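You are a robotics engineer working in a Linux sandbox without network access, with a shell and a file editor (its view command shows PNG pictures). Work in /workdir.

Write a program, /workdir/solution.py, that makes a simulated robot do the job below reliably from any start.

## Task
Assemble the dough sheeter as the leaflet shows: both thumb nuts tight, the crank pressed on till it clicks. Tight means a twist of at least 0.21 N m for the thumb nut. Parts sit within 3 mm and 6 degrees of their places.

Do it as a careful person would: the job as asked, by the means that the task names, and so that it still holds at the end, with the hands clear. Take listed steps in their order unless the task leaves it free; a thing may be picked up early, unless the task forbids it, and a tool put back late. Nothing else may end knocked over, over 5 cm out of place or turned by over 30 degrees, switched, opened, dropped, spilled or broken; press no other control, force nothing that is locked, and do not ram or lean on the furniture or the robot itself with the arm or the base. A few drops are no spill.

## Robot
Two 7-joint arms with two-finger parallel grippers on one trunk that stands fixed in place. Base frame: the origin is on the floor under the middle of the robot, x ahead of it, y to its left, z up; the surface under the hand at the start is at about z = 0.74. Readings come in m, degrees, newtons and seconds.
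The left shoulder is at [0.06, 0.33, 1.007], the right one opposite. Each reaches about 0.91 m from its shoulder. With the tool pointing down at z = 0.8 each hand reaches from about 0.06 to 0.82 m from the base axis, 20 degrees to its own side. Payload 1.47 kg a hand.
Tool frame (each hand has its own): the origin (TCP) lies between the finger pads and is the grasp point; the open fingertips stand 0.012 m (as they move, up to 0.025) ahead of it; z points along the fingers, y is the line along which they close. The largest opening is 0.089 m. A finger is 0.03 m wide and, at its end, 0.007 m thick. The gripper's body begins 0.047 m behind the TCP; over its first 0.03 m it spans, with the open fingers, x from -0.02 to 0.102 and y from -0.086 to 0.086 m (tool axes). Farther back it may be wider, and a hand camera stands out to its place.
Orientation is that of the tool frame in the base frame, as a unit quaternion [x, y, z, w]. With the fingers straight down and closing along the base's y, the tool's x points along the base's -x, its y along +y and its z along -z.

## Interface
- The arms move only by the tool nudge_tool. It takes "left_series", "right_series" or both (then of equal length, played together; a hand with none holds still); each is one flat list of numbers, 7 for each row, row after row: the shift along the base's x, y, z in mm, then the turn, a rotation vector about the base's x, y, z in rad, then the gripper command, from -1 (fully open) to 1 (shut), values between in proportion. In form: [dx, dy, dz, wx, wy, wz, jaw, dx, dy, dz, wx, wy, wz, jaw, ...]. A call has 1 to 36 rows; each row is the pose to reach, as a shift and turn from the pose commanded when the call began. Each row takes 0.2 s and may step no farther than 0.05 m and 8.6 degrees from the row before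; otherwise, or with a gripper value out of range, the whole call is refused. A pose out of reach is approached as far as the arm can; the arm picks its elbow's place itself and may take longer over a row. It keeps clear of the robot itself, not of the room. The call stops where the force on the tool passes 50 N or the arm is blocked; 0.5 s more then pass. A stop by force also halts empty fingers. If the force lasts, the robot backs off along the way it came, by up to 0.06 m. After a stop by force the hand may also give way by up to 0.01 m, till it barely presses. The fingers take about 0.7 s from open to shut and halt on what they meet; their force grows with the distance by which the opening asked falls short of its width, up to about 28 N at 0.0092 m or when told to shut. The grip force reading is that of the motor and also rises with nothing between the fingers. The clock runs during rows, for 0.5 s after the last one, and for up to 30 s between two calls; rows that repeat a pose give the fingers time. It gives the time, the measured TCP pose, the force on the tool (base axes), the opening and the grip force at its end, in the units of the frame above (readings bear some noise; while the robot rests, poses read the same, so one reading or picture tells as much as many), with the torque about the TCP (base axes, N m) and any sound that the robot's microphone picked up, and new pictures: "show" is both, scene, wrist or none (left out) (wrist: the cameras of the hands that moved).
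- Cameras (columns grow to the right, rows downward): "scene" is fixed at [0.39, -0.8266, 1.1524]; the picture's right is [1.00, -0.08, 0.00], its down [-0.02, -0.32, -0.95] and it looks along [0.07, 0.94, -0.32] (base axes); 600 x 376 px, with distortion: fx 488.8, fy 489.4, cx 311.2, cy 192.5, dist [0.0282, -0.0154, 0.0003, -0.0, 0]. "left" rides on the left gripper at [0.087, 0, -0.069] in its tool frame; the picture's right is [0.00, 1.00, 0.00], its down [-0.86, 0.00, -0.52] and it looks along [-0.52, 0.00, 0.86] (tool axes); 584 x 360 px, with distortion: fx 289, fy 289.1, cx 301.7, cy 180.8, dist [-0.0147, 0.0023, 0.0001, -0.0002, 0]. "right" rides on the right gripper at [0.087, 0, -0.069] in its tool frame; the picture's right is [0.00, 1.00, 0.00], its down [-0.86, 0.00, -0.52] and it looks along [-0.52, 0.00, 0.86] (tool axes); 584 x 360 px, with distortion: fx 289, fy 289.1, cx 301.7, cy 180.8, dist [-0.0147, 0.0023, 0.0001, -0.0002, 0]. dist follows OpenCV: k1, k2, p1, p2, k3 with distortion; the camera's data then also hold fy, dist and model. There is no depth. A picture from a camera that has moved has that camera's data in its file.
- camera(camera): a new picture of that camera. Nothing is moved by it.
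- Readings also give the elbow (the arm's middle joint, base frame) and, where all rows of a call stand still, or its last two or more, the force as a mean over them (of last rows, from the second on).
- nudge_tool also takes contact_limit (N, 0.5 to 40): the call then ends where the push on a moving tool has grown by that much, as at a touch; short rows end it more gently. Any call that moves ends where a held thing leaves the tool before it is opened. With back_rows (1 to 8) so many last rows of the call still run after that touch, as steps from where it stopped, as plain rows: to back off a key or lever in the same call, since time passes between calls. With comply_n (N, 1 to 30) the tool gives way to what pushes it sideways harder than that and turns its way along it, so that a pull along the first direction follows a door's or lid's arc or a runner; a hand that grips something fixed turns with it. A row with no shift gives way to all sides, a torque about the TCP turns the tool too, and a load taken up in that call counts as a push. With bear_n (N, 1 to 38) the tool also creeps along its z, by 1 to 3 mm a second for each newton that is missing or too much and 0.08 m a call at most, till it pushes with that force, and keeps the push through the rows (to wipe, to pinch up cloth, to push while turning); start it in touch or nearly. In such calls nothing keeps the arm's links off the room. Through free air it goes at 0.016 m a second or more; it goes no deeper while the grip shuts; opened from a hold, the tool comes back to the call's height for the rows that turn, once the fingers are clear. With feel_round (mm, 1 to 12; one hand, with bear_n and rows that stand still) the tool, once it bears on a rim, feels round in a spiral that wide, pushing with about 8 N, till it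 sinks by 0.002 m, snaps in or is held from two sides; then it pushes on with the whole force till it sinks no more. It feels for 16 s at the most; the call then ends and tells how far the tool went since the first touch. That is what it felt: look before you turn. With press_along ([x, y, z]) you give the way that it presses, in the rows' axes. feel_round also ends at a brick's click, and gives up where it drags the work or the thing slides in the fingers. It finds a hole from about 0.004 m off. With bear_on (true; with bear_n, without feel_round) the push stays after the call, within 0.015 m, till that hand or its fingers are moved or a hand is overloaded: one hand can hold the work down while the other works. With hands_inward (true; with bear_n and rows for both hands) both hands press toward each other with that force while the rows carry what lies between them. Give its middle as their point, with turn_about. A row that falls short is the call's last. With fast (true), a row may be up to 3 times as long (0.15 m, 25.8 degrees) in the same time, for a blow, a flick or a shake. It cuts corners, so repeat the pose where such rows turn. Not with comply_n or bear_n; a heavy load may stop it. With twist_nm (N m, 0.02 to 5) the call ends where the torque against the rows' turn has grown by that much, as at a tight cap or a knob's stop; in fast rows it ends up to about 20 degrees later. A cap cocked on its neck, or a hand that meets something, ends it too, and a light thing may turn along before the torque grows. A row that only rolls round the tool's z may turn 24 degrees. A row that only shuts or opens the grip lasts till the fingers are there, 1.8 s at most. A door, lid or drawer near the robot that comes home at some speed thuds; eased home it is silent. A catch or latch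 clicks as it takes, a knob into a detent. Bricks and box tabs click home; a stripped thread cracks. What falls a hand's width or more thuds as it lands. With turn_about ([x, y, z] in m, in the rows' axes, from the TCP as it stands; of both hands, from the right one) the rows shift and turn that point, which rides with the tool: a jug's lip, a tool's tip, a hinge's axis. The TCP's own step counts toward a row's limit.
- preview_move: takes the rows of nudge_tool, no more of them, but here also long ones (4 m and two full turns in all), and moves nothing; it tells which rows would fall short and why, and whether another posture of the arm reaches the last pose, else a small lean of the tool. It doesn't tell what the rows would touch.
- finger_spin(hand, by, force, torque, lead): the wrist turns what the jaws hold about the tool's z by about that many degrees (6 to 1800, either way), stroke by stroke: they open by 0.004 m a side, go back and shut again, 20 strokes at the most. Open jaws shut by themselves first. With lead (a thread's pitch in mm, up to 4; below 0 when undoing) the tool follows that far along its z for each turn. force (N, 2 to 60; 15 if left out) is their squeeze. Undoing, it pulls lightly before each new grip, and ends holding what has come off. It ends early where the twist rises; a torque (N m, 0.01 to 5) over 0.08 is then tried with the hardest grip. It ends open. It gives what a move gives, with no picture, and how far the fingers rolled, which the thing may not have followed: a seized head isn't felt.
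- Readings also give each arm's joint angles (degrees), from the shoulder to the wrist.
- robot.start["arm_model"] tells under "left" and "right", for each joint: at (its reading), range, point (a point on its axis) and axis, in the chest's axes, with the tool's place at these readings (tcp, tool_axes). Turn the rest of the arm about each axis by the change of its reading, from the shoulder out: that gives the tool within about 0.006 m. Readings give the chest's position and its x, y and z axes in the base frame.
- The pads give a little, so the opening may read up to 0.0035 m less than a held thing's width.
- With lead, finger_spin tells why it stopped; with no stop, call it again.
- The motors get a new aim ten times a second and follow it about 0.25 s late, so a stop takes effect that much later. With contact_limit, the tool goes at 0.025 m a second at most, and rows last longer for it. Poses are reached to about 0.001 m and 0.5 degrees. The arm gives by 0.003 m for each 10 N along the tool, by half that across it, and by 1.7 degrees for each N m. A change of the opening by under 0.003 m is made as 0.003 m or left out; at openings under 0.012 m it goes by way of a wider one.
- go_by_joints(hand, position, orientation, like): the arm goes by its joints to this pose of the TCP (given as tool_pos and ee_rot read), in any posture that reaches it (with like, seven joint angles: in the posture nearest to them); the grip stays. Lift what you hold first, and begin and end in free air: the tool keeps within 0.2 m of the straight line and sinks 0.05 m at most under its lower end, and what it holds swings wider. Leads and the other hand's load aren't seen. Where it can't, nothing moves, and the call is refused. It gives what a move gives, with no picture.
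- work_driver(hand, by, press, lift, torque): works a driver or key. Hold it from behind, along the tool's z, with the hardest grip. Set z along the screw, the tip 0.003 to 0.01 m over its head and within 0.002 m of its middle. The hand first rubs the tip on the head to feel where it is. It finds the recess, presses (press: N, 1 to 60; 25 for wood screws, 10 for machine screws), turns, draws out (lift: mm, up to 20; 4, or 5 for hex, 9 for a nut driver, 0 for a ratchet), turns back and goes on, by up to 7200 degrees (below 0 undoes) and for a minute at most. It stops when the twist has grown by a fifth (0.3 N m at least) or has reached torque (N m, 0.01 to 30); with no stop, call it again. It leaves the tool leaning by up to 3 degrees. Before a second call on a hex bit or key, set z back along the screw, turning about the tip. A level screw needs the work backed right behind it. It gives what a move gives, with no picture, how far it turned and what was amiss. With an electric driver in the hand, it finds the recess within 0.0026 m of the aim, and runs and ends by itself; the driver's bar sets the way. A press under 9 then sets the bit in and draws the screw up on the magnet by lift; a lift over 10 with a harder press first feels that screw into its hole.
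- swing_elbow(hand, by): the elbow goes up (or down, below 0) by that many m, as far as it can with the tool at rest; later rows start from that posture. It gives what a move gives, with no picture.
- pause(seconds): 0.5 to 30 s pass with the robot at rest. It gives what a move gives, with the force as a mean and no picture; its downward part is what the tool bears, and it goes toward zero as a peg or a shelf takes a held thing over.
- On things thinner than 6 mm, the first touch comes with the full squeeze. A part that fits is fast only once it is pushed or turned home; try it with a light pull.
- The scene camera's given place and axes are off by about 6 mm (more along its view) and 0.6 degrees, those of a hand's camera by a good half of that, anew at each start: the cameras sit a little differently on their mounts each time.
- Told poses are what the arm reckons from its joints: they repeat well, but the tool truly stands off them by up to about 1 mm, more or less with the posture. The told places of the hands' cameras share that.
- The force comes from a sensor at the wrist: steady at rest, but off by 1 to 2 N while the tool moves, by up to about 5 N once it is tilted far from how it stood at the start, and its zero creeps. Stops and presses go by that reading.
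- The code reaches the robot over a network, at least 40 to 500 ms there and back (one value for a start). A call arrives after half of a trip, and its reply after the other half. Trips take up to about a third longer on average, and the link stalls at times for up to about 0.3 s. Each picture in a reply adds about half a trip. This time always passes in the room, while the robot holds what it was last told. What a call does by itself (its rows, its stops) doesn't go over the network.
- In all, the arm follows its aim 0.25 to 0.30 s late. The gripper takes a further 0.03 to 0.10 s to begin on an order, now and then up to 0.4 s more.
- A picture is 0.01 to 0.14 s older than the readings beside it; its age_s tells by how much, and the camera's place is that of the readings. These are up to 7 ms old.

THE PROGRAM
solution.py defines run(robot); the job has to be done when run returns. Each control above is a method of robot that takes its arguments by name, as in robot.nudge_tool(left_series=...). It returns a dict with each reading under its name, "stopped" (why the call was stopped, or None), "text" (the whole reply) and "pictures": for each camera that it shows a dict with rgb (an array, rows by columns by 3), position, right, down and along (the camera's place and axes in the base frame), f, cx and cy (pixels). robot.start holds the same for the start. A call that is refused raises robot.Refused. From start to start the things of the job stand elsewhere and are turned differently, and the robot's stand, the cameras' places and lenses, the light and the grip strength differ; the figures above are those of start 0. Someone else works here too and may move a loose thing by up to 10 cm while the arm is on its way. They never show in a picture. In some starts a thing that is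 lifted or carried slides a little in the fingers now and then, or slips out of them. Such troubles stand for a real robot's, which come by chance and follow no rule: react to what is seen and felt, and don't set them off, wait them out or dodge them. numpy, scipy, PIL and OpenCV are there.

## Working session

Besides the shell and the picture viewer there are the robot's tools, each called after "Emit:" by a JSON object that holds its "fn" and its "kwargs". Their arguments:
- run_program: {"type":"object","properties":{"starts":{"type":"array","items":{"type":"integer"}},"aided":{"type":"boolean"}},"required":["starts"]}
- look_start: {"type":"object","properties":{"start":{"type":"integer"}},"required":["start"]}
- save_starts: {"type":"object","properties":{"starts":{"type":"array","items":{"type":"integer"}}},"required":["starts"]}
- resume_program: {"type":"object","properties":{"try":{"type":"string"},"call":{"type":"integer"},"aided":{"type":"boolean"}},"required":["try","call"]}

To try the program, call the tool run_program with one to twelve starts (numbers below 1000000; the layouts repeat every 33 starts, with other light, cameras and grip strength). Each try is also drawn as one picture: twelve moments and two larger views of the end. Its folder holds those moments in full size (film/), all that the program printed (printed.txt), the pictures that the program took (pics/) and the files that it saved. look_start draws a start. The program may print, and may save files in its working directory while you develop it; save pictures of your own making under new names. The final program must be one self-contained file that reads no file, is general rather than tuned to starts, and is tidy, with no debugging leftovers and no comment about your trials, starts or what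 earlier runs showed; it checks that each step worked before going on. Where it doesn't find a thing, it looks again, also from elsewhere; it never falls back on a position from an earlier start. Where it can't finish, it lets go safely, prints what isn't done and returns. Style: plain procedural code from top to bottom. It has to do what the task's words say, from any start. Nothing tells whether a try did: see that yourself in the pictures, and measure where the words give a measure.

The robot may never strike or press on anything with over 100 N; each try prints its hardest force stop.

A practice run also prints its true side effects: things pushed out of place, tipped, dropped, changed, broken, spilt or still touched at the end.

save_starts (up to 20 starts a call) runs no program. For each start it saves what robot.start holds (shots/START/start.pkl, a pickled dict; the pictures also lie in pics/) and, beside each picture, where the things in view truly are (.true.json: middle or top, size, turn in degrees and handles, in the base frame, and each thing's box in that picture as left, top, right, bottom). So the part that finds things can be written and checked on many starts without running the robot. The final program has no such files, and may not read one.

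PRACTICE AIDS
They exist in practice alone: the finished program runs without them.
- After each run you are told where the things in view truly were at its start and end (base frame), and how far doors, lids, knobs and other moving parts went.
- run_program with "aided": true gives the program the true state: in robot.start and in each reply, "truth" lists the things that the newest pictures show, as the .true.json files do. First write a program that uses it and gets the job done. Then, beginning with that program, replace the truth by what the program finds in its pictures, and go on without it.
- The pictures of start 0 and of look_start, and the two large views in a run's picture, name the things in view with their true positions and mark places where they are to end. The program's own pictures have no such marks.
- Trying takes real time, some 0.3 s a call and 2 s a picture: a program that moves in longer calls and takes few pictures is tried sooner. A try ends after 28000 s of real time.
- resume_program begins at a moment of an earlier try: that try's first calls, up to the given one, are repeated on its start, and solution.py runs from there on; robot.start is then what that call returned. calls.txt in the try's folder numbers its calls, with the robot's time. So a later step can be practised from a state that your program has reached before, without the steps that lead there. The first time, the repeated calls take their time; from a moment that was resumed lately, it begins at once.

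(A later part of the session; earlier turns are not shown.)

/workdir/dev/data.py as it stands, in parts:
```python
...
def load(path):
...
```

```bash
cd /workdir/dev && cat c2.py c1.py t2.py t4.py tools.py; ls old; cat old/x5.py; ls /workdir /workdir/runs /workdir/tmp | head -120
```

```text
def run(robot):
    robot=Logged(robot); set_up_arms(robot)
    old=straighten
    def st(h): log('straighten',h,arms[h]['joints'],arms[h]['tool'][:3,3]); old(h); log('   ->',arms[h]['joints'])
    globals()['straighten']=st
    log([a['tool'][:3,3].round() for a in arms.values()])
    for h,s in (('right',-1),('left',1)):
        eye=np.array((430,230*s,1230)); tgt=eye+500*(rot(Y,-15)@-Z)
        log(h,travel(h,looking_at(tgt,180,-15,500),rest=2),arms[h]['joints'])
    f=[t for t in robot.camera(camera='left')['truth'] if t['name']=='sheeter frame'][0]
    F=world['frame']=pose((1000*f['centre'][0],1000*f['centre'][1],752))
    world['leaflet']=shifted(F,(205,-50,-12))
    def look2(h):
        a=arms[h]; out=[]
        for k in range(3):
            r=robot.camera(camera=h); v=make_view(r['pictures'][h]); v.update(hand=h,told=v['eye'],tool=a['tool'],opening=a['opening']); v['covered']=finger_mask(v)
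            T,q=fit(SHAPES['frame'],out[-1] if out else F,[v],(14,12,10,8,6,5,4,3,2,2,1.5,1.5),spread(8,2)); out.append(T)
            log('   pic',r['pictures'][h].get('age_s'),'cam',tw(CAMERA,inverse(a['tool'])@v['told']),'frame',tw(F,T),q)
        return v
    globals()['look']=look2
    for h,s in (('right',-1),('left',1)):
        take_turn(h); vs=[]
        for p in (10,40,40):
            vs.append(look_at(h,F[:3,3]+(0,0,50),260,p,vs)); log(h,arms[h]['joints'],tw(arms[h]['aim'],arms[h]['tool']))
        F2=calibrate(h,vs,F); log(h,'mount',tw(np.eye(4),arms[h]['mount']),'frame',tw(F,F2))
        for v in vs: log('    res',tw(F2,fit(SHAPES['frame'],F2,[v],(5,4,3,2,2,1.5,1.5),spread(8,2))[0]))
        for k in range(2):
            j=arms[h]['joints']; t=arms[h]['tool']; r=note(robot.swing_elbow(hand=h,by=0.1)); log('swing',j,arms[h]['joints'],tw(t,arms[h]['tool']),brief(r))
def run(robot):
    set_up_arms(robot)
    T={}
    def add(ts):
        for t in ts: T[(t['name'],tuple(t['centre']))]=t
    add(robot.start['truth'])
    cam=robot.camera
    class R:
        def __getattr__(s,k): return getattr(robot,k)
        def camera(s,**k):
            r=cam(**k); add(r['truth']); return r
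    world['robot']=R()
    old=straighten
    def st(h): log('straighten',h,arms[h]['joints']); old(h)
    globals()['straighten']=st
    try:
        for h,s in (('right',-1),('left',1)):
            eye=np.array((430,230*s,1230)); tgt=eye+500*(rot(Y,-15)@-Z)
            log(h,travel(h,looking_at(tgt,180,-15,500),rest=2),arms[h]['joints']); keep(look(h),'over')
        f=[t for t in T.values() if t['name']=='sheeter frame'][0]
        F=world['frame']=pose((1000*f['centre'][0],1000*f['centre'][1],752))
        world['leaflet']=shifted(F,(205,-50,-12))
        for h,s in (('right',-1),('left',1)):
            take_turn(h); vs=[]
            for p in (10,40,40):
                vs.append(look_at(h,F[:3,3]+(0,0,50),260,p,vs)); log(h,arms[h]['joints'],vs[-1]['eye'][:3,3]-F[:3,3])
            F2=calibrate(h,vs,F); log(h,'mount',tw(np.eye(4),arms[h]['mount']),'frame',tw(F,F2))
            for v in vs: keep(v,'cal',[('frame',F2)])
            for x,y,p in ((60,200,15),(60,400,15),(-110,380,15),(-110,170,15)):
                v=look_at(h,apply(F,(x,y*s,0)),330,p); keep(v,'survey'); log(h,arms[h]['joints'],v['eye'][:3,3]-F[:3,3])
            mine=[t for t in T.values() if (1000*t['centre'][1]-F[1,3])*s>0 and t['name'] not in('sheeter frame','leaflet','sheeter board')]
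            odd=[t for t in mine if t['tilt']>8 and t['name'].split()[1] not in('roller','handle')]
            rest=[t for t in mine if t not in odd]; np.random.default_rng(int(abs(F[0,3]+arms[h]['joints'][0]*10))).shuffle(rest)
            for t in odd+rest[:2]:
                c=1000*np.array(t['centre']); vs=[]
                for k in range(2):
                    v=look_at(h,c,190 if max(t['size'])<.1 else 250,30,vs)
                    if v is None: log('no view',t); continue
                    vs.append(v); keep(v,'close')['thing']=t
        log('done')
    finally: dump(truth=list(T.values()),frame=world.get('frame'),model=robot.start['arm_model'])
from data import *
from see import *
import time,sys,os
from multiprocessing import Pool
def one(r):
    d=load(r); reset(d); t0=time.time(); out=[]
    if 'leaflet' not in world: world['leaflet']=shifted(world['frame'],(240,-50,-12))
    vs=[v for v in d['views'] if v['tag'] in('survey','cal')]
    f=find(vs,KIT,apply(world['frame'],(-10,0,0)),(230,520))
    out.append(f"{r[-2:]} {time.time()-t0:.0f}s found {len(f)} min share {min(t['share'] for t in f):.2f}")
    for th in f:
        t,e,a=compare(d,th)
        if e>3.5 or abs(a)>6: out.append(f"    {th['name']} at {(th['pose'][:3,3]-world['frame'][:3,3]).round()} err {e:.1f} {a:.0f} tilt {t and t['tilt']} share {th['share']:.2f} merit {th['merit']:.0f}")
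    pickle.dump(f,open(f'../tmp/found{r[-2:]}.pkl','wb'))
    return '\n'.join(out)
if __name__=='__main__':
    with Pool(2) as p:
        for o in p.imap(one,[r for r in RUNS if len(sys.argv)<2 or r[-2:] in sys.argv[1:]]): print(o,flush=True)
from data import *
from see import *
import time,sys,os
from multiprocessing import Pool
def one(r):
    d=load(r); reset(d); out=[]
    if 'leaflet' not in world: world['leaflet']=shifted(world['frame'],(240,-50,-12))
    things.extend(pickle.load(open(f'../tmp/found{r[-2:]}.pkl','rb')))
    cl=[v for v in d['views'] if v['tag']=='close']
    for a,b in zip(cl[::2],cl[1::2]):
        t=a['thing']; c=1000*np.array(t['centre'])
        me=[th for th in things if th['name']==t['name'] and np.linalg.norm(apply(th['pose'],middle_of(th['name']))-c)<30]
        sc=[scene(v,bodies(*me)) for v in (a,b)]; t0=time.time()
        res=[search(t['name'],c+np.r_[chance.normal(size=2)*3,0] if t['name']!='crank handle' else apply(me[0]['pose'],SHAPES['crank handle']['pieces'][-1].mean(0)),sc,True) for k in range(2)]
        cm=[compare(d,th) for th in res]; dt=(time.time()-t0)/2
        out.append((r[-2:],t['name'],t['tilt'],[x[1] for x in cm],[x[2] for x in cm],[x['share'] for x in res],[bool(x['flat']) for x in res],dt,[overlay(v,[(SHAPES[t['name']],res[0]['pose'])],scale=1.5 if max(t['size'])<.1 else .5,crop=around(v,c,50 if max(t['size'])<.1 else 150),gain=1.1) for v in (a,b)]))
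    return out
if __name__=='__main__':
    with Pool(2) as p: R=sum(p.map(one,[r for r in RUNS if len(sys.argv)<2 or r[-2:] in sys.argv[1:]]),[])
    pickle.dump(R,open('../tmp/close.pkl','wb'))
    print(len(R),'mean time',np.mean([x[7] for x in R]))
    for n in sorted({x[1] for x in R}):
        X=[x for x in R if x[1]==n]; print(n,len(X),'pos',np.round(np.percentile([x[3] for x in X],[50,100]),1),'tilt',np.round(np.percentile(np.abs([x[4] for x in X]),[50,100]),1),'share',np.round(np.percentile([x[5] for x in X],[0,50,100]),2))
    bad=[x for x in R if max(x[3])>3 or np.abs(x[4]).max()>4]
    for x in bad: print(x[:3],np.round(x[3],1),np.round(x[4]),np.round(x[5],2),x[6])
    if bad: sheet(sum([x[8] for x in bad],[]),10,labels=[f'{x[0]} {x[2]}' for x in bad for k in (0,1)])
import pickle,sys
from geo import *
def load(path):
    sh=pickle.load(open(path,'rb'))
    vs=[]
    for s in sh:
        v=make_view(s['pic']); v['tag']=s['tag']; v['cam']=s['cam']; v['told']=v['eye'].copy(); v['truth']=s.get('truth')
        if s.get('pose') is not None: v['tool']=pose(1000*s['pose'][0],s['pose'][1])
        vs.append(v)
    return vs
def overlay(v,bodies,scale=2,crop=None,gain=1.3,flip=True,others=(),col=(0,255,255)):
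    im=v['image'][:,:,::-1]
    im=(255*(np.clip(im/255.*gain,0,1))**0.8).astype(np.uint8)
    if crop is None: crop=(0,0,im.shape[1],im.shape[0])
    M=np.array([[scale,0,-crop[0]*scale],[0,scale,-crop[1]*scale]],float)
    im=cv2.warpAffine(im,M,(int((crop[2]-crop[0])*scale),int((crop[3]-crop[1])*scale)),flags=cv2.INTER_CUBIC)
    for k,(sh,T) in enumerate(bodies):
        idx=seen_edges(v,sh,T,[b for j,b in enumerate(bodies) if j!=k]+list(others))
        px=(project(v,apply(T,sh['edges'][idx,0]))[0]-crop[:2])*scale
        for p in px: cv2.circle(im,(int(p[0]*16),int(p[1]*16)),12,col,-1,cv2.LINE_AA,4)
    return np.ascontiguousarray(im[::-1,::-1]) if flip else im
def around(v,p,half):
    c=project(v,np.array(p,float))[0]
    return (c[0]-half,c[1]-half,c[0]+half,c[1]+half)
def sheet(ims,cols,out='/workdir/tmp/l.png',labels=None):
    h=max(i.shape[0] for i in ims); w=max(i.shape[1] for i in ims)
    ims=[cv2.copyMakeBorder(i,0,h-i.shape[0],0,w-i.shape[1],0) for i in ims]
    if labels:
        for i,l in zip(ims,labels): cv2.putText(i,str(l),(3,14),0,.45,(0,0,255),1,cv2.LINE_AA)
    while len(ims)%cols: ims.append(np.zeros_like(ims[0]))
    cv2.imwrite(out,np.vstack([np.hstack(ims[i:i+cols]) for i in range(0,len(ims),cols)]))
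arm.py
b2.py
b3.py
e1.py
e2.py
e3.py
e4.py
fit.py
flag.py
g1.py
geo.py
m48.py
parts.py
t1.py
t2.py
t3.py
x2.py
x3.py
x4.py
x4r.py
x5.py
def job(robot):
    restore(robot,MOUNTS)
    h='right'; park('left')
    name='top bridge'; T=pose((568,-270,760))
    pick(h,name,T,grip_pose((0,0,1),-90,0,46),46,flip=True)
    put(h,name,pose((0,0,123.3)),32,46)
    name='crank handle'; T=pose((475-150.5,30-165+11.5,752+10.5),rot(Y,-90))
    G=inverse(T)@grip_pose(apply(T,(0,-18.2,-27.5))+(0,0,-7),0,0,11)
    pick(h,name,T,G,11,extra=12)
    goal=pose((0,-121.5,98),rot(Y,-90))
    to=hover(h,name,goal,8,way=-Y)
    r=move(h,shifted(to,Y*25),step=3,contact_limit=5); state('crank in',h,r); log('  left',tw(to,arms[h]['tool']))
    snap(h,'crank in'); to=arms[h]['aim']
    o='left'; arms[o]['asked']=0
    B=arms[o]['frame']@grip_pose((0,100+15.5+5,116),-90,0,0)
    
    B=max([B,B@pose(turn=rot(Z,180))],key=lambda T:postures(o,T)[1][0])
    travel(o,B,1000,rest=1)
    r=move(o,shifted(B,-Y*12),step=2,contact_limit=5); state('brace',o,r); log(tw(B,arms[o]['tool']))
    snap(o,'brace')
    if HELD:
        for lim in (22,26,30,35):
            r=move(h,shifted(arms[h]['aim'],Y*16),step=1,contact_limit=lim); state('crank press',h,r); log('  left',lim,tw(to,arms[h]['tool'])); state('   brace',o)
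            if 'click' in r['text']: break
            move(h,to)
        snap(h,'crank pressed')
    r=set_jaws(h,20); state('open',h,r)
    move(h,shifted(arms[h]['aim'],(0,0,50)),step=15,rest=3); snap(h,'crank done')
    note(robot.pause(seconds=5)); snap(h,'crank later')
    if not HELD:
        arms[h]['asked']=0
        P=arms[h]['frame']@grip_pose((0,-131-15.5-10,92),90,0,0)
        P=max([P,P@pose(turn=rot(Z,180))],key=lambda T:postures(h,T)[1][0])
        travel(h,P,950,rest=1); snap(h,'before push')
        r=move(h,shifted(P,Y*20),step=2,contact_limit=4); state('touch',h,r); log(tw(P,arms[h]['tool']))
        to=arms[h]['aim']
        for lim in (14,18,22,26,30,35):
            r=move(h,shifted(arms[h]['aim'],Y*16),step=1,contact_limit=lim); state('crank press',h,r); log('  left',lim,tw(to,arms[h]['tool'])); state('   brace',o)
            if 'click' in r['text']: break
            move(h,to)
        snap(h,'crank pressed')
        move(h,P); move(h,shifted(P,Z*50),rest=2); snap(h,'pushed')
    move(o,shifted(B,Y*5)); park(o)
    name='flour duster'
    pick(h,name,pose((525,-117,780.5)),grip_pose((0,0,10),-90,0,37),37)
    put(h,name,pose((0,0,131.5+28.5)),25,37)
    for turn,p in ((60,70),(0,60),(100,50)):
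        travel(h,looking_at(np.array((475,0,850)),turn,p,230),1020,rest=1); snap(h,'end')
    park(h)
/workdir:
dev
pics
runs
shots
solution.py
start0
tmp

/workdir/runs:
003_start0
004_start0
005_start0
006_start0
006_start1
007_start15
008_start48
009_start48
010_start48
011_start48
012_start48
013_start36
013_start55
014_start33
014_start39
014_start40
014_start42
014_start43
014_start46
014_start49
014_start54
014_start57
014_start61
014_start63
014_start64
015_start42
015_start43
016_start43

/workdir/tmp:
a.py
b1.pkl
close.pkl
col.pkl
found33.pkl
found36.pkl
found39.pkl
found40.pkl
found42.pkl
found43.pkl
found46.pkl
found49.pkl
found54.pkl
found55.pkl
found57.pkl
found61.pkl
found63.pkl
found64.pkl
l.png
l1.png
l2.png
m0.png
m1.png
m2.png
mont.py
mounts33.pkl
mounts36.pkl
mounts39.pkl
mounts40.pkl
mounts42.pkl
mounts43.pkl
mounts46.pkl
mounts49.pkl
mounts54.pkl
mounts55.pkl
mounts57.pkl
mounts61.pkl
mounts63.pkl
mounts64.pkl
```

View /workdir/start0/pics/000_scene.png

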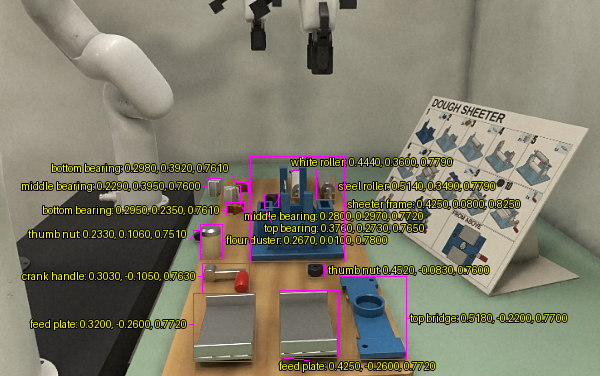

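```bash
cd /workdir/dev && cat explib.py; cat old/x2.py old/x3.py old/x4.py
```

```text
import numpy as np, cv2, pickle, time
from scipy.spatial.transform import Rotation as Rot
CAM_P=np.array([0.087,0,-0.069])
_a=np.array([-0.518,0,0.8554]); _a/=np.linalg.norm(_a)
CAM_R=np.stack([[0,1,0],np.cross(_a,[0,1,0]),_a],1)
DOWN=np.diag([-1.,1,-1])
def Rz(d): return Rot.from_euler('z',d,degrees=True).as_matrix()
def Ry(d): return Rot.from_euler('y',d,degrees=True).as_matrix()
def Rx(d): return Rot.from_euler('x',d,degrees=True).as_matrix()
S={}
def init(robot):
    S['r']=robot; S['last']=robot.start; S['jaw']={'left':-1,'right':-1}; S['shots']=[]
def pose(h):
    r=S['last']; return np.array(r[h+'_tool_pos']),Rot.from_quat(r[h+'_ee_rot']).as_matrix()
def move(h,p,R=None,jaw=None,step=0.04,**kw):
    p0,R0=pose(h)
    if R is None: R=R0
    if jaw is not None: S['jaw'][h]=jaw
    d=np.array(p)-p0; w=Rot.from_matrix(R@R0.T).as_rotvec()
    n=int(max(1,np.ceil(np.linalg.norm(d)/step),np.ceil(np.degrees(np.linalg.norm(w))/8)))
    rows=[]
    for i in range(1,n+1): rows+=list(d*1000*i/n)+list(w*i/n)+[S['jaw'][h]]
    r=S['r'].nudge_tool(**{h+'_series':[float(x) for x in rows]},**kw); S['last']=r
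    p1,R1=pose(h)
    print('move',h,np.round(p,4),'err',np.round((p1-p)*1000,1),round(np.degrees(Rot.from_matrix(R1@R.T).magnitude()),2),r['stopped'],r[h+'_force'],r[h+'_joint angles'],r[h+'_grip_width'],r['t'])
    return r
def cam_pose(target,yaw,pitch,dist):
    # pitch: angle of the view from vertical, toward +x turned by yaw
    R=Rz(yaw)@Ry(-(pitch-31.2))@DOWN
    al=R@CAM_R[:,2]
    return np.array(target)-al*dist-R@CAM_P,R
def shot(h,tag=''):
    r=S['r'].camera(camera=h)
    pic=r['pictures'][h]
    S['shots'].append(dict(tag=tag,cam=h,pic=pic,truth=r.get('truth'),pose=pose(h) if h!='scene' else None))
    return pic
def save(name='shots.pkl'):
    pickle.dump(S['shots'],open(name,'wb'))
def yaw_of(R):
    y=R[:,1]; a=np.degrees(np.arctan2(-y[0],y[1]))
    return a-360 if a>25 else a
def goto(h,p,R,safe=None,**kw):
    # turns about z by the side that the wrist allows
    p0,R0=pose(h)
    dy=yaw_of(R)-yaw_of(R0)
    n=int(np.ceil(abs(dy)/170))
    if safe is not None and np.linalg.norm(p0[:2]-p[:2])+abs(dy)/500>0.05:
        move(h,[p0[0],p0[1],max(p0[2],safe)],R0)
        if n>1:
            q=(p0+p)/2
            move(h,[q[0],q[1],max(p[2],safe)],Rz(yaw_of(R0)+dy/2)@DOWN)
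        move(h,[p[0],p[1],max(p[2],safe)],R)
    return move(h,p,R,**kw)
def view(h,c,yaw,pitch,dist,tag,safe=0.97):
    p,R=cam_pose(c,yaw,pitch,dist)
    goto(h,p,R,safe); return shot(h,tag)
def job(robot):
    F=pose((475,30,752))
    park('left'); calib('right',F); park('right'); calib('left',F)
    h='left'
    for name,H,z,gr in (('bottom bearing',18,SILL+9,11),('middle bearing',40,SILL+38,15),('top bearing',25,SILL+70.5,14)):
        for t,s in zip(truth(name),(-1,1)):
            T=tpose(t); G=grip_pose((0,0,H/2-gr),0,0,23)
            pick(h,name,T,G,23,flip=True)
            goal=pose((0,s*POST_Y,z))
            if (goal@inverse(arms[h]['held']))[0,0]<0: goal=goal@pose(turn=rot(Z,180))
            tcp=z+H/2-gr+25
            put(h,name,goal,POST_TOP+10-(z-H/2),23,short=max(0,103-tcp))
        if name!='top bearing':
            name='white roller' if H==18 else 'steel roller'
            T=pose(1000*np.array(truth(name)[0]['centre'])+(0,0 if H==18 else 11,0))
            pick(h,name,T,grip_pose((0,-20,-8),-90,0,36),36)
            z=SILL+(17 if H==18 else 57)
            put(h,name,pose((0,0,z)),POST_TOP+15-z,36)
    park('left')
def fresh(h,name,near):
    c=np.array(near)
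    for turn in (20,70):
        travel(h,looking_at(c,turn,10,300),970,rest=1)
        ts=[t for t in world['robot'].camera(camera=h)['truth'] if t['name']==name]
        log('fresh',ts)
        if ts: return min(ts,key=lambda t:np.linalg.norm(1000*np.array(t['centre'])-c))
def show(h,name,turn=0):
    o='left' if h=='right' else 'right'; s=1 if h=='right' else -1
    a=arms[h]
    T=a['tool']@a['held']
    at=np.array((430,-120*s,1040))
    travel(h,shifted(a['tool'],at-T[:3,3]),1000,rest=1)
    for t,p in ((-75*s,115),(-45*s,95)):
        travel(o,looking_at(at,t,p,170),1000,rest=2)
        snap(o,'show '+name,[(name,a['tool']@a['held'])])
    park(o)
def job(robot):
    F=pose((475,30,752))
    park('left'); calib('right',F); park('right'); calib('left',F)
    h='left'
    for name,H,z,gr in (('bottom bearing',18,49,11),('middle bearing',40,78,15),('top bearing',25,112,14)):
        for t,s in zip(truth(name),(-1,1)):
            T=tpose(t); G=grip_pose((0,0,H/2-gr),0,0,23)
            pick(h,name,T,G,23,flip=True)
            goal=pose((0,s*POST_Y,z))
            if (goal@inverse(arms[h]['held']))[0,0]<0: goal=goal@pose(turn=rot(Z,180))
            tcp=z+H/2-gr+25
            put(h,name,goal,POST_TOP+10-(z-H/2),23,short=max(0,103-tcp))
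        if name!='top bearing':
            name='white roller' if H==18 else 'steel roller'
            T=pose(1000*np.array(truth(name)[0]['centre'])+(0,0 if H==18 else 11,0))
            pick(h,name,T,grip_pose((0,-20,-8),-90,0,36),36)
            z=58 if H==18 else 98
            put(h,name,pose((0,0,z)),POST_TOP+15-z,36)
    park('left')
    h='right'; name='feed plate'
    for t,s in zip(sorted(truth(name),key=lambda t:t['tilt']),(1,-1)):
        T=tpose(t,dz=-3.7)
        cands=[grip_pose((0,57.75*e,7),turn,0,4) for e in (-1,1) for turn in (0,180)]
        goals=[pose((s*SOCKET_X,0,SOCKET_TOP),rot(Z,k)) for k in (0,180)]
        best=max(((min(postures(h,[T@G,F@g@G])[1]),i,j) for i,G in enumerate(cands) for j,g in enumerate(goals)))
        log('plate',best)
        pick(h,name,T,cands[best[1]],4,extra=12)
        if s==1: show(h,name)
        put(h,name,goals[best[2]],40,4+5)
    name='top bridge'; T=pose((568,-270,760))
    pick(h,name,T,grip_pose((0,0,1),-90,0,46),46,flip=True)
    show(h,name)
    put(h,name,pose((0,0,124.5)),32,46)
    name='thumb nut'; t=[t for t in truth(name) if t['tilt']==0][0]
    pick(h,name,tpose(t,dyaw=-t['yaw']),grip_pose((0,0,-4),0,0,27),27)
    show(h,name)
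    goal=pose((-STUD_X,-POST_Y,STUD_TOP+8.5))
    to=hover(h,name,goal,12)
    move(h,shifted(to,Z*6))
    r=move(h,shifted(to,Z*-20),step=5,contact_limit=4); state('nut in',h,r); log('  left',tw(to,arms[h]['tool']))
    snap(h,'nut on')
    for k in range(4):
        r=note(robot.finger_spin(hand=h,by=1800,force=15,torque=0.3,lead=1.0)); arms[h]['aim']=arms[h]['tool']; state('spin',h,r); log(r['text'].split('\n')[0]); log('  left',tw(to,arms[h]['tool']))
        snap(h,'spun')
        if r['stopped']: break
    arms[h]['asked']=45
    move(h,shifted(arms[h]['aim'],(0,0,40)),step=15,rest=1); snap(h,'nut done')
    name='crank handle'; T=pose((475-150.5,30-165+11.5,752+10.5),rot(Y,-90))
    G=inverse(T)@grip_pose(apply(T,(0,-18.2,-27.5))+(0,0,-7),0,0,8)
    pick(h,name,T,G,8,extra=12)
    show(h,name)
    goal=pose((0,-121.5,98),rot(Y,-90))
    to=hover(h,name,goal,8,way=-Y)
    r=move(h,shifted(to,Y*25),step=3,contact_limit=5); state('crank in',h,r); log('  left',tw(to,arms[h]['tool']))
    snap(h,'crank in')
    for lim in (8,8,8):
        r=move(h,shifted(arms[h]['aim'],Y*10),step=1,contact_limit=lim); state('crank press',h,r); log('  left',tw(to,arms[h]['tool']))
        if 'click' in r['text']: break
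    snap(h,'crank pressed')
    r=set_jaws(h,18); state('open',h,r)
    move(h,shifted(arms[h]['aim'],(0,0,50)),step=15,rest=3); snap(h,'crank done')
    name='flour duster'
    pick(h,name,tpose(truth(name)[0],dyaw=-truth(name)[0]['yaw']),grip_pose((0,0,10),-90,0,37),37)
    put(h,name,pose((0,0,132.5+28.5)),25,37)
    for turn,p in ((60,70),(0,60),(100,50)):
        travel(h,looking_at(np.array((475,0,850)),turn,p,230),1020,rest=1); snap(h,'end')
    park(h)
def restore(robot,mounts):
    log('keys',[k for k in robot.start if not k.startswith(('left','right'))])
    for h,(m,f) in mounts.items():
        arms[h]['mount']=twisted(np.eye(4),np.r_[m[:3],np.radians(m[3:])]); arms[h]['frame']=twisted(pose((475,30,752)),np.r_[f[:3],np.radians(f[3:])])
def job(robot):
    restore(robot,MOUNTS)
    h='right'
    name='top bridge'; T=pose((568,-270,760))
    pick(h,name,T,grip_pose((0,0,1),-90,0,46),46,flip=True)
    put(h,name,pose((0,0,124.5)),32,46)
    name='thumb nut'
    pick(h,name,pose((585,-113,760.5)),grip_pose((0,0,-4),0,0,27),27)
    goal=pose((-STUD_X,-POST_Y,STUD_TOP+8.5))
    to=hover(h,name,goal,12)
    move(h,shifted(to,Z*6))
    r=move(h,shifted(to,Z*-20),step=5,contact_limit=4); state('nut in',h,r); log('  left',tw(to,arms[h]['tool']))
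    snap(h,'nut on')
    for k in range(6):
        r=note(robot.finger_spin(hand=h,by=1800,force=15,torque=0.3,lead=1.0)); arms[h]['aim']=arms[h]['tool']; state('spin',h,r); log(r['text'].split('\n')[0]); log('  left',tw(to,arms[h]['tool']))
        snap(h,'spun')
        if r['stopped']: break
    arms[h]['asked']=45
    move(h,shifted(arms[h]['aim'],(0,0,40)),step=15,rest=1); snap(h,'nut done')
    name='crank handle'; T=pose((475-150.5,30-165+11.5,752+10.5),rot(Y,-90))
    G=inverse(T)@grip_pose(apply(T,(0,-18.2,-27.5))+(0,0,-7),0,0,11)
    pick(h,name,T,G,11,extra=12)
    goal=pose((0,-121.5,98),rot(Y,-90))
    to=hover(h,name,goal,8,way=-Y)
    r=move(h,shifted(to,Y*25),step=3,contact_limit=5); state('crank in',h,r); log('  left',tw(to,arms[h]['tool']))
    snap(h,'crank in')
    for lim in (8,12,16,20,25,30,35):
        r=move(h,shifted(arms[h]['aim'],Y*12),step=1,contact_limit=lim); state('crank press',h,r); log('  left',lim,tw(to,arms[h]['tool']))
        if 'click' in r['text']: break
    snap(h,'crank pressed')
    r=set_jaws(h,20); state('open',h,r)
    move(h,shifted(arms[h]['aim'],(0,0,50)),step=15,rest=3); snap(h,'crank done')
    name='flour duster'
    pick(h,name,pose((525,-117,780.5)),grip_pose((0,0,10),-90,0,37),37)
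    put(h,name,pose((0,0,132.5+28.5)),25,37)
    for turn,p in ((60,70),(0,60),(100,50)):
        travel(h,looking_at(np.array((475,0,850)),turn,p,230),1020,rest=1); snap(h,'end')
    park(h)
```

```bash
cd /workdir && cat runs/014_start40/printed.txt | head -50; ls runs/014_start40; python3 -c "
import pickle,numpy as np
d=pickle.load(open('runs/014_start40/views.pkl','rb'))
for t in d['truth'][:30]: print(t)
print(d['model'])
"
```

```text
calls.txt
film
film.png
log.txt
pics
printed.txt
solution.py
views.pkl
{'name': 'bottom bearing', 'centre': [0.549, 0.139, 0.761], 'size': [0.023, 0.034, 0.018], 'yaw': 79.0, 'tilt': 0, 'foot_top_z': [0.752, 0.77]}
{'name': 'bottom bearing', 'centre': [0.231, 0.278, 0.756], 'size': [0.023, 0.034, 0.018], 'yaw': 121.0, 'tilt': 22, 'foot_top_z': [0.74, 0.772]}
{'name': 'middle bearing', 'centre': [0.346, 0.43, 0.772], 'size': [0.023, 0.034, 0.04], 'yaw': 2.0, 'tilt': 0, 'foot_top_z': [0.752, 0.792]}
{'name': 'middle bearing', 'centre': [0.381, 0.324, 0.772], 'size': [0.023, 0.034, 0.04], 'yaw': -43.0, 'tilt': 0, 'foot_top_z': [0.752, 0.792]}
{'name': 'top bearing', 'centre': [0.287, 0.272, 0.765], 'size': [0.023, 0.034, 0.025], 'yaw': 138.0, 'tilt': 0, 'foot_top_z': [0.752, 0.777]}
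{'name': 'top bearing', 'centre': [0.258, 0.529, 0.765], 'size': [0.023, 0.034, 0.025], 'yaw': -90.0, 'tilt': 0, 'foot_top_z': [0.752, 0.777]}
{'name': 'white roller', 'centre': [0.444, 0.41, 0.779], 'size': [0.036, 0.036, 0.2], 'yaw': 0.0, 'tilt': 90, 'foot_top_z': [0.758, 0.8]}
{'name': 'steel roller', 'centre': [0.514, 0.399, 0.779], 'size': [0.036, 0.036, 0.222], 'yaw': 0.0, 'tilt': 90, 'foot_top_z': [0.758, 0.8]}
{'name': 'feed plate', 'centre': [0.418, -0.307, 0.765], 'size': [0.12, 0.07, 0.036], 'yaw': -90.0, 'tilt': 21, 'foot_top_z': [0.727, 0.803]}
{'name': 'feed plate', 'centre': [0.283, -0.305, 0.758], 'size': [0.12, 0.07, 0.036], 'yaw': 6.0, 'tilt': 0, 'foot_top_z': [0.74, 0.776]}
{'name': 'top bridge', 'centre': [0.518, -0.17, 0.77], 'size': [0.2, 0.058, 0.021], 'yaw': -90.0, 'tilt': 0, 'foot_top_z': [0.76, 0.781]}
{'name': 'flour duster', 'centre': [0.604, 0.055, 0.758], 'size': [0.037, 0.037, 0.057], 'yaw': -93.0, 'tilt': 89, 'foot_top_z': [0.733, 0.784]}
{'name': 'thumb nut', 'centre': [0.306, 0.488, 0.76], 'size': [0.028, 0.028, 0.017], 'yaw': 71.0, 'tilt': 0, 'foot_top_z': [0.752, 0.769]}
{'name': 'thumb nut', 'centre': [0.249, 0.125, 0.76], 'size': [0.028, 0.028, 0.017], 'yaw': -135.0, 'tilt': 0, 'foot_top_z': [0.752, 0.769]}
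{'name': 'crank handle', 'centre': [0.303, -0.055, 0.763], 'size': [0.077, 0.022, 0.07], 'yaw': 0.0, 'tilt': 90, 'foot_top_z': [0.752, 0.774]}
{'name': 'sheeter frame', 'centre': [0.425, 0.13, 0.825], 'size': [0.216, 0.17, 0.147], 'yaw': -90.0, 'tilt': 0, 'foot_top_z': [0.752, 0.899]}
{'name': 'leaflet', 'centre': [0.749, 0.047, 0.873], 'size': [0.42, 0.193, 0.265], 'yaw': -79.0, 'tilt': 0, 'foot_top_z': [0.74, 1.005]}
{'name': 'sheeter board', 'centre': [0.4, 0.13, 0.76], 'size': [0.84, 0.31, 0.04], 'yaw': -90.0, 'tilt': 0, 'foot_top_z': [0.74, 0.78]}
{'name': 'middle bearing', 'centre': [0.298, 0.345, 0.772], 'size': [0.023, 0.034, 0.04], 'yaw': 12.0, 'tilt': 0, 'foot_top_z': [0.752, 0.792]}
{'left': {'at': [-64.09, -23.16, 25.6, 112.14, 9.77, 88.88, 139.52], 'range': [[-175.0, 175.0], [-116.0, 118.0], [-175.0, 175.0], [-3.0, 181.0], [-175.0, 175.0], [-95.0, 178.0], [-175.0, 175.0]], 'point': [[0.06, 0.33, 0.0], [0.06, 0.33, 0.0], [0.0096, 0.2263, 0.2694], [0.0491, 0.2556, 0.288], [0.3191, 0.4688, 0.3582], [0.3191, 0.4688, 0.3582], [0.377, 0.5183, 0.2614]], 'axis': [[0.0, 0.0, -1.0], [-0.8995, 0.437, 0.0], [0.1719, 0.3538, -0.9194], [-0.6376, 0.7514, 0.17], [-0.7604, -0.6492, 0.0179], [-0.6493, 0.7605, 0.0004], [-0.0011, -0.0014, 1.0]], 'slides': [False, False, False, False, False, False, False], 'tcp': [0.3772, 0.5185, 0.1116], 'tool_axes': [[-1.0, -0.0001, -0.0011], [-0.0001, 1.0, 0.0014], [0.0011, 0.0014, -1.0]]}, 'right': {'at': [35.78, 10.65, 5.78, 86.54, -1.26, 82.76, -138.35], 'range': [[-175.0, 175.0], [-116.0, 118.0], [-175.0, 175.0], [-3.0, 181.0], [-175.0, 175.0], [-95.0, 178.0], [-175.0, 175.0]], 'point': [[0.06, -0.33, 0.0], [0.06, -0.33, 0.0], [0.1039, -0.2984, 0.288], [0.1425, -0.264, 0.2783], [0.4048, -0.0331, 0.3126], [0.4048, -0.0331, 0.3126], [0.4619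, 0.0172, 0.2158]], 'axis': [[0.0, 0.0, 1.0], [-0.5846, 0.8113, 0.0], [0.1499, 0.108, 0.9828], [-0.662, 0.7493, 0.0186], [0.7421, 0.6587, -0.1242], [-0.6642, 0.7476, -0.0033], [0.0035, -0.0013, -1.0]], 'slides': [False, False, False, False, False, False, False], 'tcp': [0.4625, 0.017, 0.066], 'tool_axes': [[-1.0, 0.0006, -0.0035], [0.0006, 1.0, -0.0013], [0.0035, -0.0013, -1.0]]}}
```

```bash
cd /workdir && cat dev/x1.py; for r in 011_start48 012_start48 010_start48; do echo == $r; grep -n -i -E "crank|left |brace|touch|heard" runs/$r/log.txt | cut -c1-220 | tail -32; done
```

```text
import pickle, time
LOG=[]; VIEWS=[]
def log(*a):
    with open('log.txt','a') as f: print(*[np.round(x,2) if isinstance(x,(np.ndarray,float)) else x for x in a],file=f)
def state(tag,h,r=None):
    a=arms[h]; log(tag,h,'pos',a['tool'][:3,3],'off',twist_between(a['aim'],a['tool'])[:3],'F',a['force'],'Tq',a['torque'],'w',a['opening'],r and [l.split(';')[0].replace('the force on the tool changed by as much as was asked','TOUCH') for l in r['text'].split('\n')[1:] if not l.startswith(('left','right','chest'))])
def snap(h,tag,bodies=()):
    v=look(h); v['tag']=tag; v['bodies']=list(bodies); VIEWS.append(v); return v
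def dump():
    for v in VIEWS: v['image']=np.clip(v['image'],0,255).astype(np.float16)
    pickle.dump(VIEWS,open('views.pkl','wb'))
def truth(name): return [t for t in world['robot'].start['truth'] if t['name']==name]
def tw(A,B): t=twist_between(A,B); return np.r_[t[:3],np.degrees(t[3:])]
def park(h): travel(h,pose((300,380 if h=='left' else -380,1030),rot(Z,180)@DOWN),1000)
def grip_pose(at,turn,tilt,w):
    # at: where the middle of the fingertips' edge lies in the part
    R=rot(Z,turn)@rot(Y,tilt)@DOWN
    return pose(np.array(at,float)-R[:,2]*fingertip(w),R)
def pick(h,name,T,G,w,extra=14,fitit=True,flip=False):
    if flip:
        c=[T@G,T@G@pose(turn=rot(Z,180))]; e=postures(h,c)[1]
        if e[1]>e[0]: G=G@pose(turn=rot(Z,180))
    tool=T@G
    arms[h]['asked']=min(OPEN,w+extra+30)
    travel(h,tool@pose((0,0,-50)),970,rest=1)
    v=snap(h,'pre '+name)
    T2,q=fit(SHAPES[name],T,[v],(6,4,3,2,1.5,1.5),spread(1.5,(.5,.5,3)))
    v['bodies']=[(name,T2)]; log('pre',name,tw(T,T2),q)
    if fitit: T=T2
    tool=T@G
    arms[h]['asked']=min(OPEN,w+extra)
    move(h,tool@pose((0,0,-25))); r=move(h,tool,contact_limit=6); state('down',h,r)
    arms[h]['held']=inverse(arms[h]['tool'])@T
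    r=set_jaws(h,0); state('shut',h,r)
    r=move(h,shifted(arms[h]['aim'],(0,0,40)),step=10,rest=2); state('lift',h,r)
def inhand(h,name,v):
    T=arms[h]['tool']@arms[h]['held']
    T2,q=fit(SHAPES[name],T,[v],(5,4,3,2,1.5,1.5),spread(1.5,3))
    v['bodies'].append((name,T2)); log('inhand',name,tw(arms[h]['held'],inverse(arms[h]['tool'])@T2),q)
    return inverse(arms[h]['tool'])@T2
def hover(h,name,goal,above,way=Z,use=True,height=985):
    a=arms[h]
    r=travel(h,shifted(a['frame']@goal,way*above)@inverse(a['held']),height,rest=2); state('hover',h,r)
    v=snap(h,'hover '+name)
    held=inhand(h,name,v)
    if use: a['held']=held
    F,q=fit(SHAPES['frame'],a['frame'],[v],(4,3,2,1.5),spread(1,.2),[(SHAPES[name],a['tool']@a['held'])]+[(SHAPES[n],a['frame']@g) for n,g in DONE])
    v['bodies'].append(('frame',F)); log('frame',tw(a['frame'],F),q)
    return F@goal@inverse(a['held'])
def put(h,name,goal,above,w,short=0,use=True,limit=4):
    to=hover(h,name,goal,above,use=use)
    move(h,shifted(to,Z*(above-2)))
    r=move(h,shifted(to,Z*(short if short else -3)),step=5,contact_limit=limit); state('in',h,r); log('  left',tw(to,arms[h]['tool']))
    r=set_jaws(h,w+7); state('open',h,r)
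    r=move(h,shifted(arms[h]['aim'],(0,0,above+10)),step=15,rest=1); state('out',h,r)
    DONE.append((name,goal))
    snap(h,'after '+name,[(n,arms[h]['frame']@g) for n,g in DONE])
DONE=[]
def calib(h,F):
    vs=[]; c=F[:3,3]+(0,0,50)
    turns=(-20,-100,-200) if h=='right' else (20,100,200)
    for turn,pitch,d in zip(turns,(10,40,45),(270,260,260)):
        arms[h]['asked']=OPEN
        r=travel(h,looking_at(c,turn,pitch,d),970,rest=1); vs.append(snap(h,'cal'))
    arms[h]['frame']=calibrate(h,vs,F); log(h,'mount',tw(np.eye(4),arms[h]['mount']),'frame',tw(F,arms[h]['frame']))
    for v in vs: v['bodies']=[('frame',arms[h]['frame'])]
def tpose(t,dz=0,dyaw=90): return pose(1000*np.array(t['centre'])+(0,0,dz),rot(Z,t['yaw']+dyaw))
def run(robot):
    set_up_arms(robot)
    try: job(robot)
    finally: dump()
== 011_start48
9:in right pos [475.5  27.6 900. ] off [0. 0. 0.] F [-0.2  0.2 -2. ] Tq [-0.01 -0.02  0.01] w 45.9 ['stopped in row 7 (right hand): TOUCH']
10:  left [-0.16 -0.41 -0.35 -0.12 -0.1  -0.12]
13:pre crank handle [-0.13  1.45  0.2  -0.02 -0.02 -0.29] 0.18
18:inhand crank handle [ 0.28 -0.01  0.4   1.07 -0.02  1.19] 0.35
20:crank in right pos [503.3 -94.  867. ] off [0. 0. 0.] F [ 0.4 -0.8 -0.9] Tq [-0.12 -0.02  0.02] w 10.9 ['stopped in row 12 (right hand): TOUCH']
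21:  left [-0.16 16.49 -0.71 -0.41  0.29 -0.18]
22:brace left pos [476.4 144.4 892.3] off [0. 0. 0.] F [-0.2  0.9 -0.1] Tq [ 0.   -0.03 -0.01] w 0.0 ['stopped in row 6 (left hand): TOUCH']
24:crank press right pos [504.  -93.3 866.7] off [0. 0. 0.] F [-0.7 -2.7 -0.1] Tq [-0.13  0.01  0.  ] w 11.2 ['stopped in row 16 (right hand): TOUCH']
25:  left 22 [ 0.7   0.7  -0.3  -0.46  0.11 -0.23]
26:   brace left pos [476.4 144.5 892.4] off [0.  0.1 0.1] F [-0.4  1.6  0.6] Tq [-0.02 -0.02 -0.02] w 0.0 None
27:crank press right pos [504.6 -90.7 867. ] off [0. 0. 0.] F [ -3.8 -24.8   5.6] Tq [-0.2   0.03  0.3 ] w 11.2 ['heard: snap']
28:  left 26 [ 1.3   3.3   0.   -0.46  0.23 -0.11]
29:   brace left pos [476.1 145.7 892.7] off [-0.3  1.3  0.4] F [-0.4  3.4  0.1] Tq [ 0.03 -0.02 -0.01] w 0.0 None
30:crank press right pos [505.7 -84.6 867.2] off [ 2.4 -6.6  0.2] F [ -3.2 -36.1  10.8] Tq [-0.15 -0.04  0.49] w 11.2 []
31:  left 30 [ 2.4   9.4   0.2  -0.57 -0.35  0.  ]
32:   brace left pos [477.  151.3 892.4] off [0.6 6.9 0.1] F [-0.6 13.1  2.2] Tq [ 0.05  0.01 -0.02] w 0.0 None
33:crank press right pos [504.6 -84.3 867.1] off [ 1.3 -6.3  0.1] F [ -4.8 -35.7   9.6] Tq [-0.18 -0.07  0.42] w 11.2 []
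34:  left 35 [ 1.3   9.7   0.1  -0.57 -0.23 -0.11]
35:   brace left pos [477.1 151.7 892.4] off [0.7 7.3 0.1] F [-0.3 13.7  1.9] Tq [ 0.05 -0.02 -0.01] w 0.0 None
44:in right pos [475.1  33.5 973.3] off [0. 0. 0.] F [ 0.1 -0.2  0.2] Tq [0.03 0.   0.  ] w 36.9 ['stopped in row 2 (right hand): TOUCH']
45:  left [-1.080e+00  3.180e+00  2.622e+01  8.000e-02 -2.000e-02  2.600e-01]
46:open right pos [475.5  31.8 973.3] off [ 0.4 -1.7  0. ] F [0.  0.2 0.3] Tq [-0.03 -0.01 -0.01] w 43.7 ['heard: thud']
== 012_start48
9:in right pos [476.1  29.  899.8] off [0. 0. 0.] F [-0.1  0.  -1.9] Tq [ 0.01 -0.02  0.  ] w 45.9 ['stopped in row 7 (right hand): TOUCH']
10:  left [ 0.45  0.34 -0.39 -0.15 -0.01 -0.04]
13:pre crank handle [-0.37  1.65 -0.49  0.14  0.17  0.71] 0.31
18:inhand crank handle [-0.81 -0.04 -0.45 -0.53  0.6   1.43] 0.35
20:crank in right pos [503.7 -93.5 867.2] off [0. 0. 0.] F [ 0.  -0.8 -0.7] Tq [-0.03  0.01 -0.02] w 10.9 ['stopped in row 12 (right hand): TOUCH']
21:  left [ 1.25 16.65 -0.48 -0.05  0.41 -0.47]
22:brace left pos [476.  144.5 892.7] off [0. 0. 0.] F [ 0.   1.5 -0.2] Tq [-0.06 -0.01  0.01] w 0.0 ['stopped in row 6 (left hand): TOUCH']
25:touch right pos [ 474.5 -115.3  868.1] off [0. 0. 0.] F [ 0.6 -0.6  0.2] Tq [-0.02  0.04 -0.01] w 0.0 ['stopped in row 9 (right hand): TOUCH']
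27:crank press right pos [ 474.9 -115.1  868.3] off [0. 0. 0.] F [ 0.3 -2.7  0.3] Tq [-0.05 -0.01 -0.01] w 0.0 ['stopped in row 10 (right hand): TOUCH']
28:  left 14 [ 0.4   0.2   0.2  -0.49  0.16 -0.49]
29:   brace left pos [476.  144.5 892.8] off [0.  0.  0.1] F [-0.4  1.6  0.7] Tq [-0.03  0.01 -0.01] w 0.0 None
30:crank press right pos [ 474.2 -115.1  868.2] off [0. 0. 0.] F [-1.5 -4.5  1.2] Tq [ 0.01 -0.03  0.01] w 0.0 ['stopped in row 12 (right hand): TOUCH']
31:  left 18 [-0.3   0.2   0.1   0.16  0.33  0.32]
32:   brace left pos [476.  144.5 892.9] off [0.  0.  0.2] F [-0.4  2.2  0.8] Tq [-0.04  0.   -0.01] w 0.0 None
33:crank press right pos [ 474.8 -114.9  868. ] off [0. 0. 0.] F [ 0.4 -3.2  0.2] Tq [-0.04  0.02 -0.01] w 0.0 ['stopped in row 15 (right hand): TOUCH']
34:  left 22 [ 0.3   0.4  -0.1  -0.08 -0.08  0.  ]
35:   brace left pos [476.2 144.7 892.7] off [0.2 0.2 0. ] F [0.1 1.6 0.4] Tq [-0.01  0.    0.  ] w 0.0 None
36:crank press right pos [ 475.2 -112.7  868.5] off [0. 0. 0.] F [ 0.7 -2.   0.3] Tq [ 0.   -0.01 -0.01] w 0.0 ['heard: snap', 'stopped in row 16 (right hand): TOUCH']
37:  left 26 [ 0.7   2.6   0.4  -0.08 -0.24  0.  ]
38:   brace left pos [476.2 145.8 893. ] off [0.2 1.3 0.3] F [-0.2  1.6  0.4] Tq [-0.04 -0.01 -0.01] w 0.0 None
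39:crank press right pos [ 475.3 -112.1  868.3] off [0. 0. 0.] F [ -3.9 -24.    8.3] Tq [-0.23  0.02  0.08] w 0.0 []
40:  left 30 [ 0.8   3.2   0.2  -0.57  0.24 -0.65]
41:   brace left pos [476.1 145.8 893.1] off [0.1 1.3 0.4] F [0.  2.6 0.1] Tq [ 0.   -0.02 -0.01] w 0.0 None
42:crank press right pos [ 476.  -106.2  868.3] off [ 1.5 -6.9  0.2] F [ -2.9 -34.4  11.1] Tq [-0.36  0.04  0.07] w 0.0 []
43:  left 35 [ 1.5   9.1   0.2  -0.4   0.08 -0.49]
44:   brace left pos [477.  151.6 892.7] off [1.  7.1 0. ] F [ 0.  11.8  1.8] Tq [ 0.09  0.02 -0.01] w 0.0 None
52:in right pos [480.6  20.6 956.8] off [0. 0. 0.] F [-0.1 -0.9 -3.8] Tq [ 0.02 -0.03  0.  ] w 36.9 ['stopped in row 5 (right hand): TOUCH']
53:  left [ 4.77 -7.36 10.17 -0.27 -0.15 -0.42]
54:open right pos [480.6  22.  956.9] off [0.  1.4 0.1] F [ 0.2 -0.1  0.3] Tq [0.02 0.03 0.  ] w 43.7 ['heard: thud']
== 010_start48
8:brace left pos [430.6 199.6 992.2] off [0. 0. 0.] F [-0.1  0.4  0.2] Tq [-0.07 -0.01  0.  ] w 0.0 []
10:crank press right pos [502.4 -84.1 884.8] off [0. 0. 0.] F [ 0.4 -2.5  0.9] Tq [ 0.01  0.02 -0.01] w 0.0 ['stopped in row 14 (right hand): TOUCH']
11:  left 22 [ 0.5   2.4   0.2  -0.   -0.   -0.41]
12:   brace left pos [430.3 200.1 992.7] off [-0.3  0.5  0.5] F [-0.1 -0.1  0.3] Tq [ 0.   -0.02  0.  ] w 0.0 None
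13:crank press right pos [504.6 -80.6 884.4] off [  2.7 -10.1  -0.2] F [ -2.  -21.9   5.8] Tq [0.1  0.01 0.08] w 0.0 []
14:  left 26 [ 2.7   5.9  -0.2  -0.06  0.1  -0.51]
15:   brace left pos [430.1 199.8 992.8] off [-0.5  0.2  0.6] F [-0.1  0.   0.4] Tq [ 0.   -0.02  0.  ] w 0.0 None
16:crank press right pos [502.7 -79.5 884.5] off [ 0.8 -9.  -0.1] F [ -5.3 -19.9   5.8] Tq [-0.03  0.    0.07] w 0.0 []
17:  left 30 [ 0.8   7.   -0.1  -0.11  0.2  -0.36]
18:   brace left pos [430.1 199.8 992.8] off [-0.5  0.2  0.6] F [-0.1 -0.3  0. ] Tq [ 0.05 -0.01 -0.01] w 0.0 None
19:crank press right pos [502.  -79.5 884.6] off [ 0.1 -9.   0. ] F [ -5.9 -20.8   6.5] Tq [0.03 0.03 0.08] w 0.0 []
20:  left 35 [ 0.1   7.    0.   -0.11  0.2  -0.26]
21:   brace left pos [430.  199.8 992.8] off [-0.6  0.2  0.6] F [ 0.  -0.2  0.6] Tq [ 0.04 -0.01  0.  ] w 0.0 None
30:in right pos [475.1  31.  958.8] off [0. 0. 0.] F [ 0.1 -0.3  0.7] Tq [0.04 0.03 0.  ] w 36.9 ['stopped in row 4 (right hand): TOUCH']
31:  left [-0.94  1.57 12.93 -0.08 -0.28  0.  ]
```

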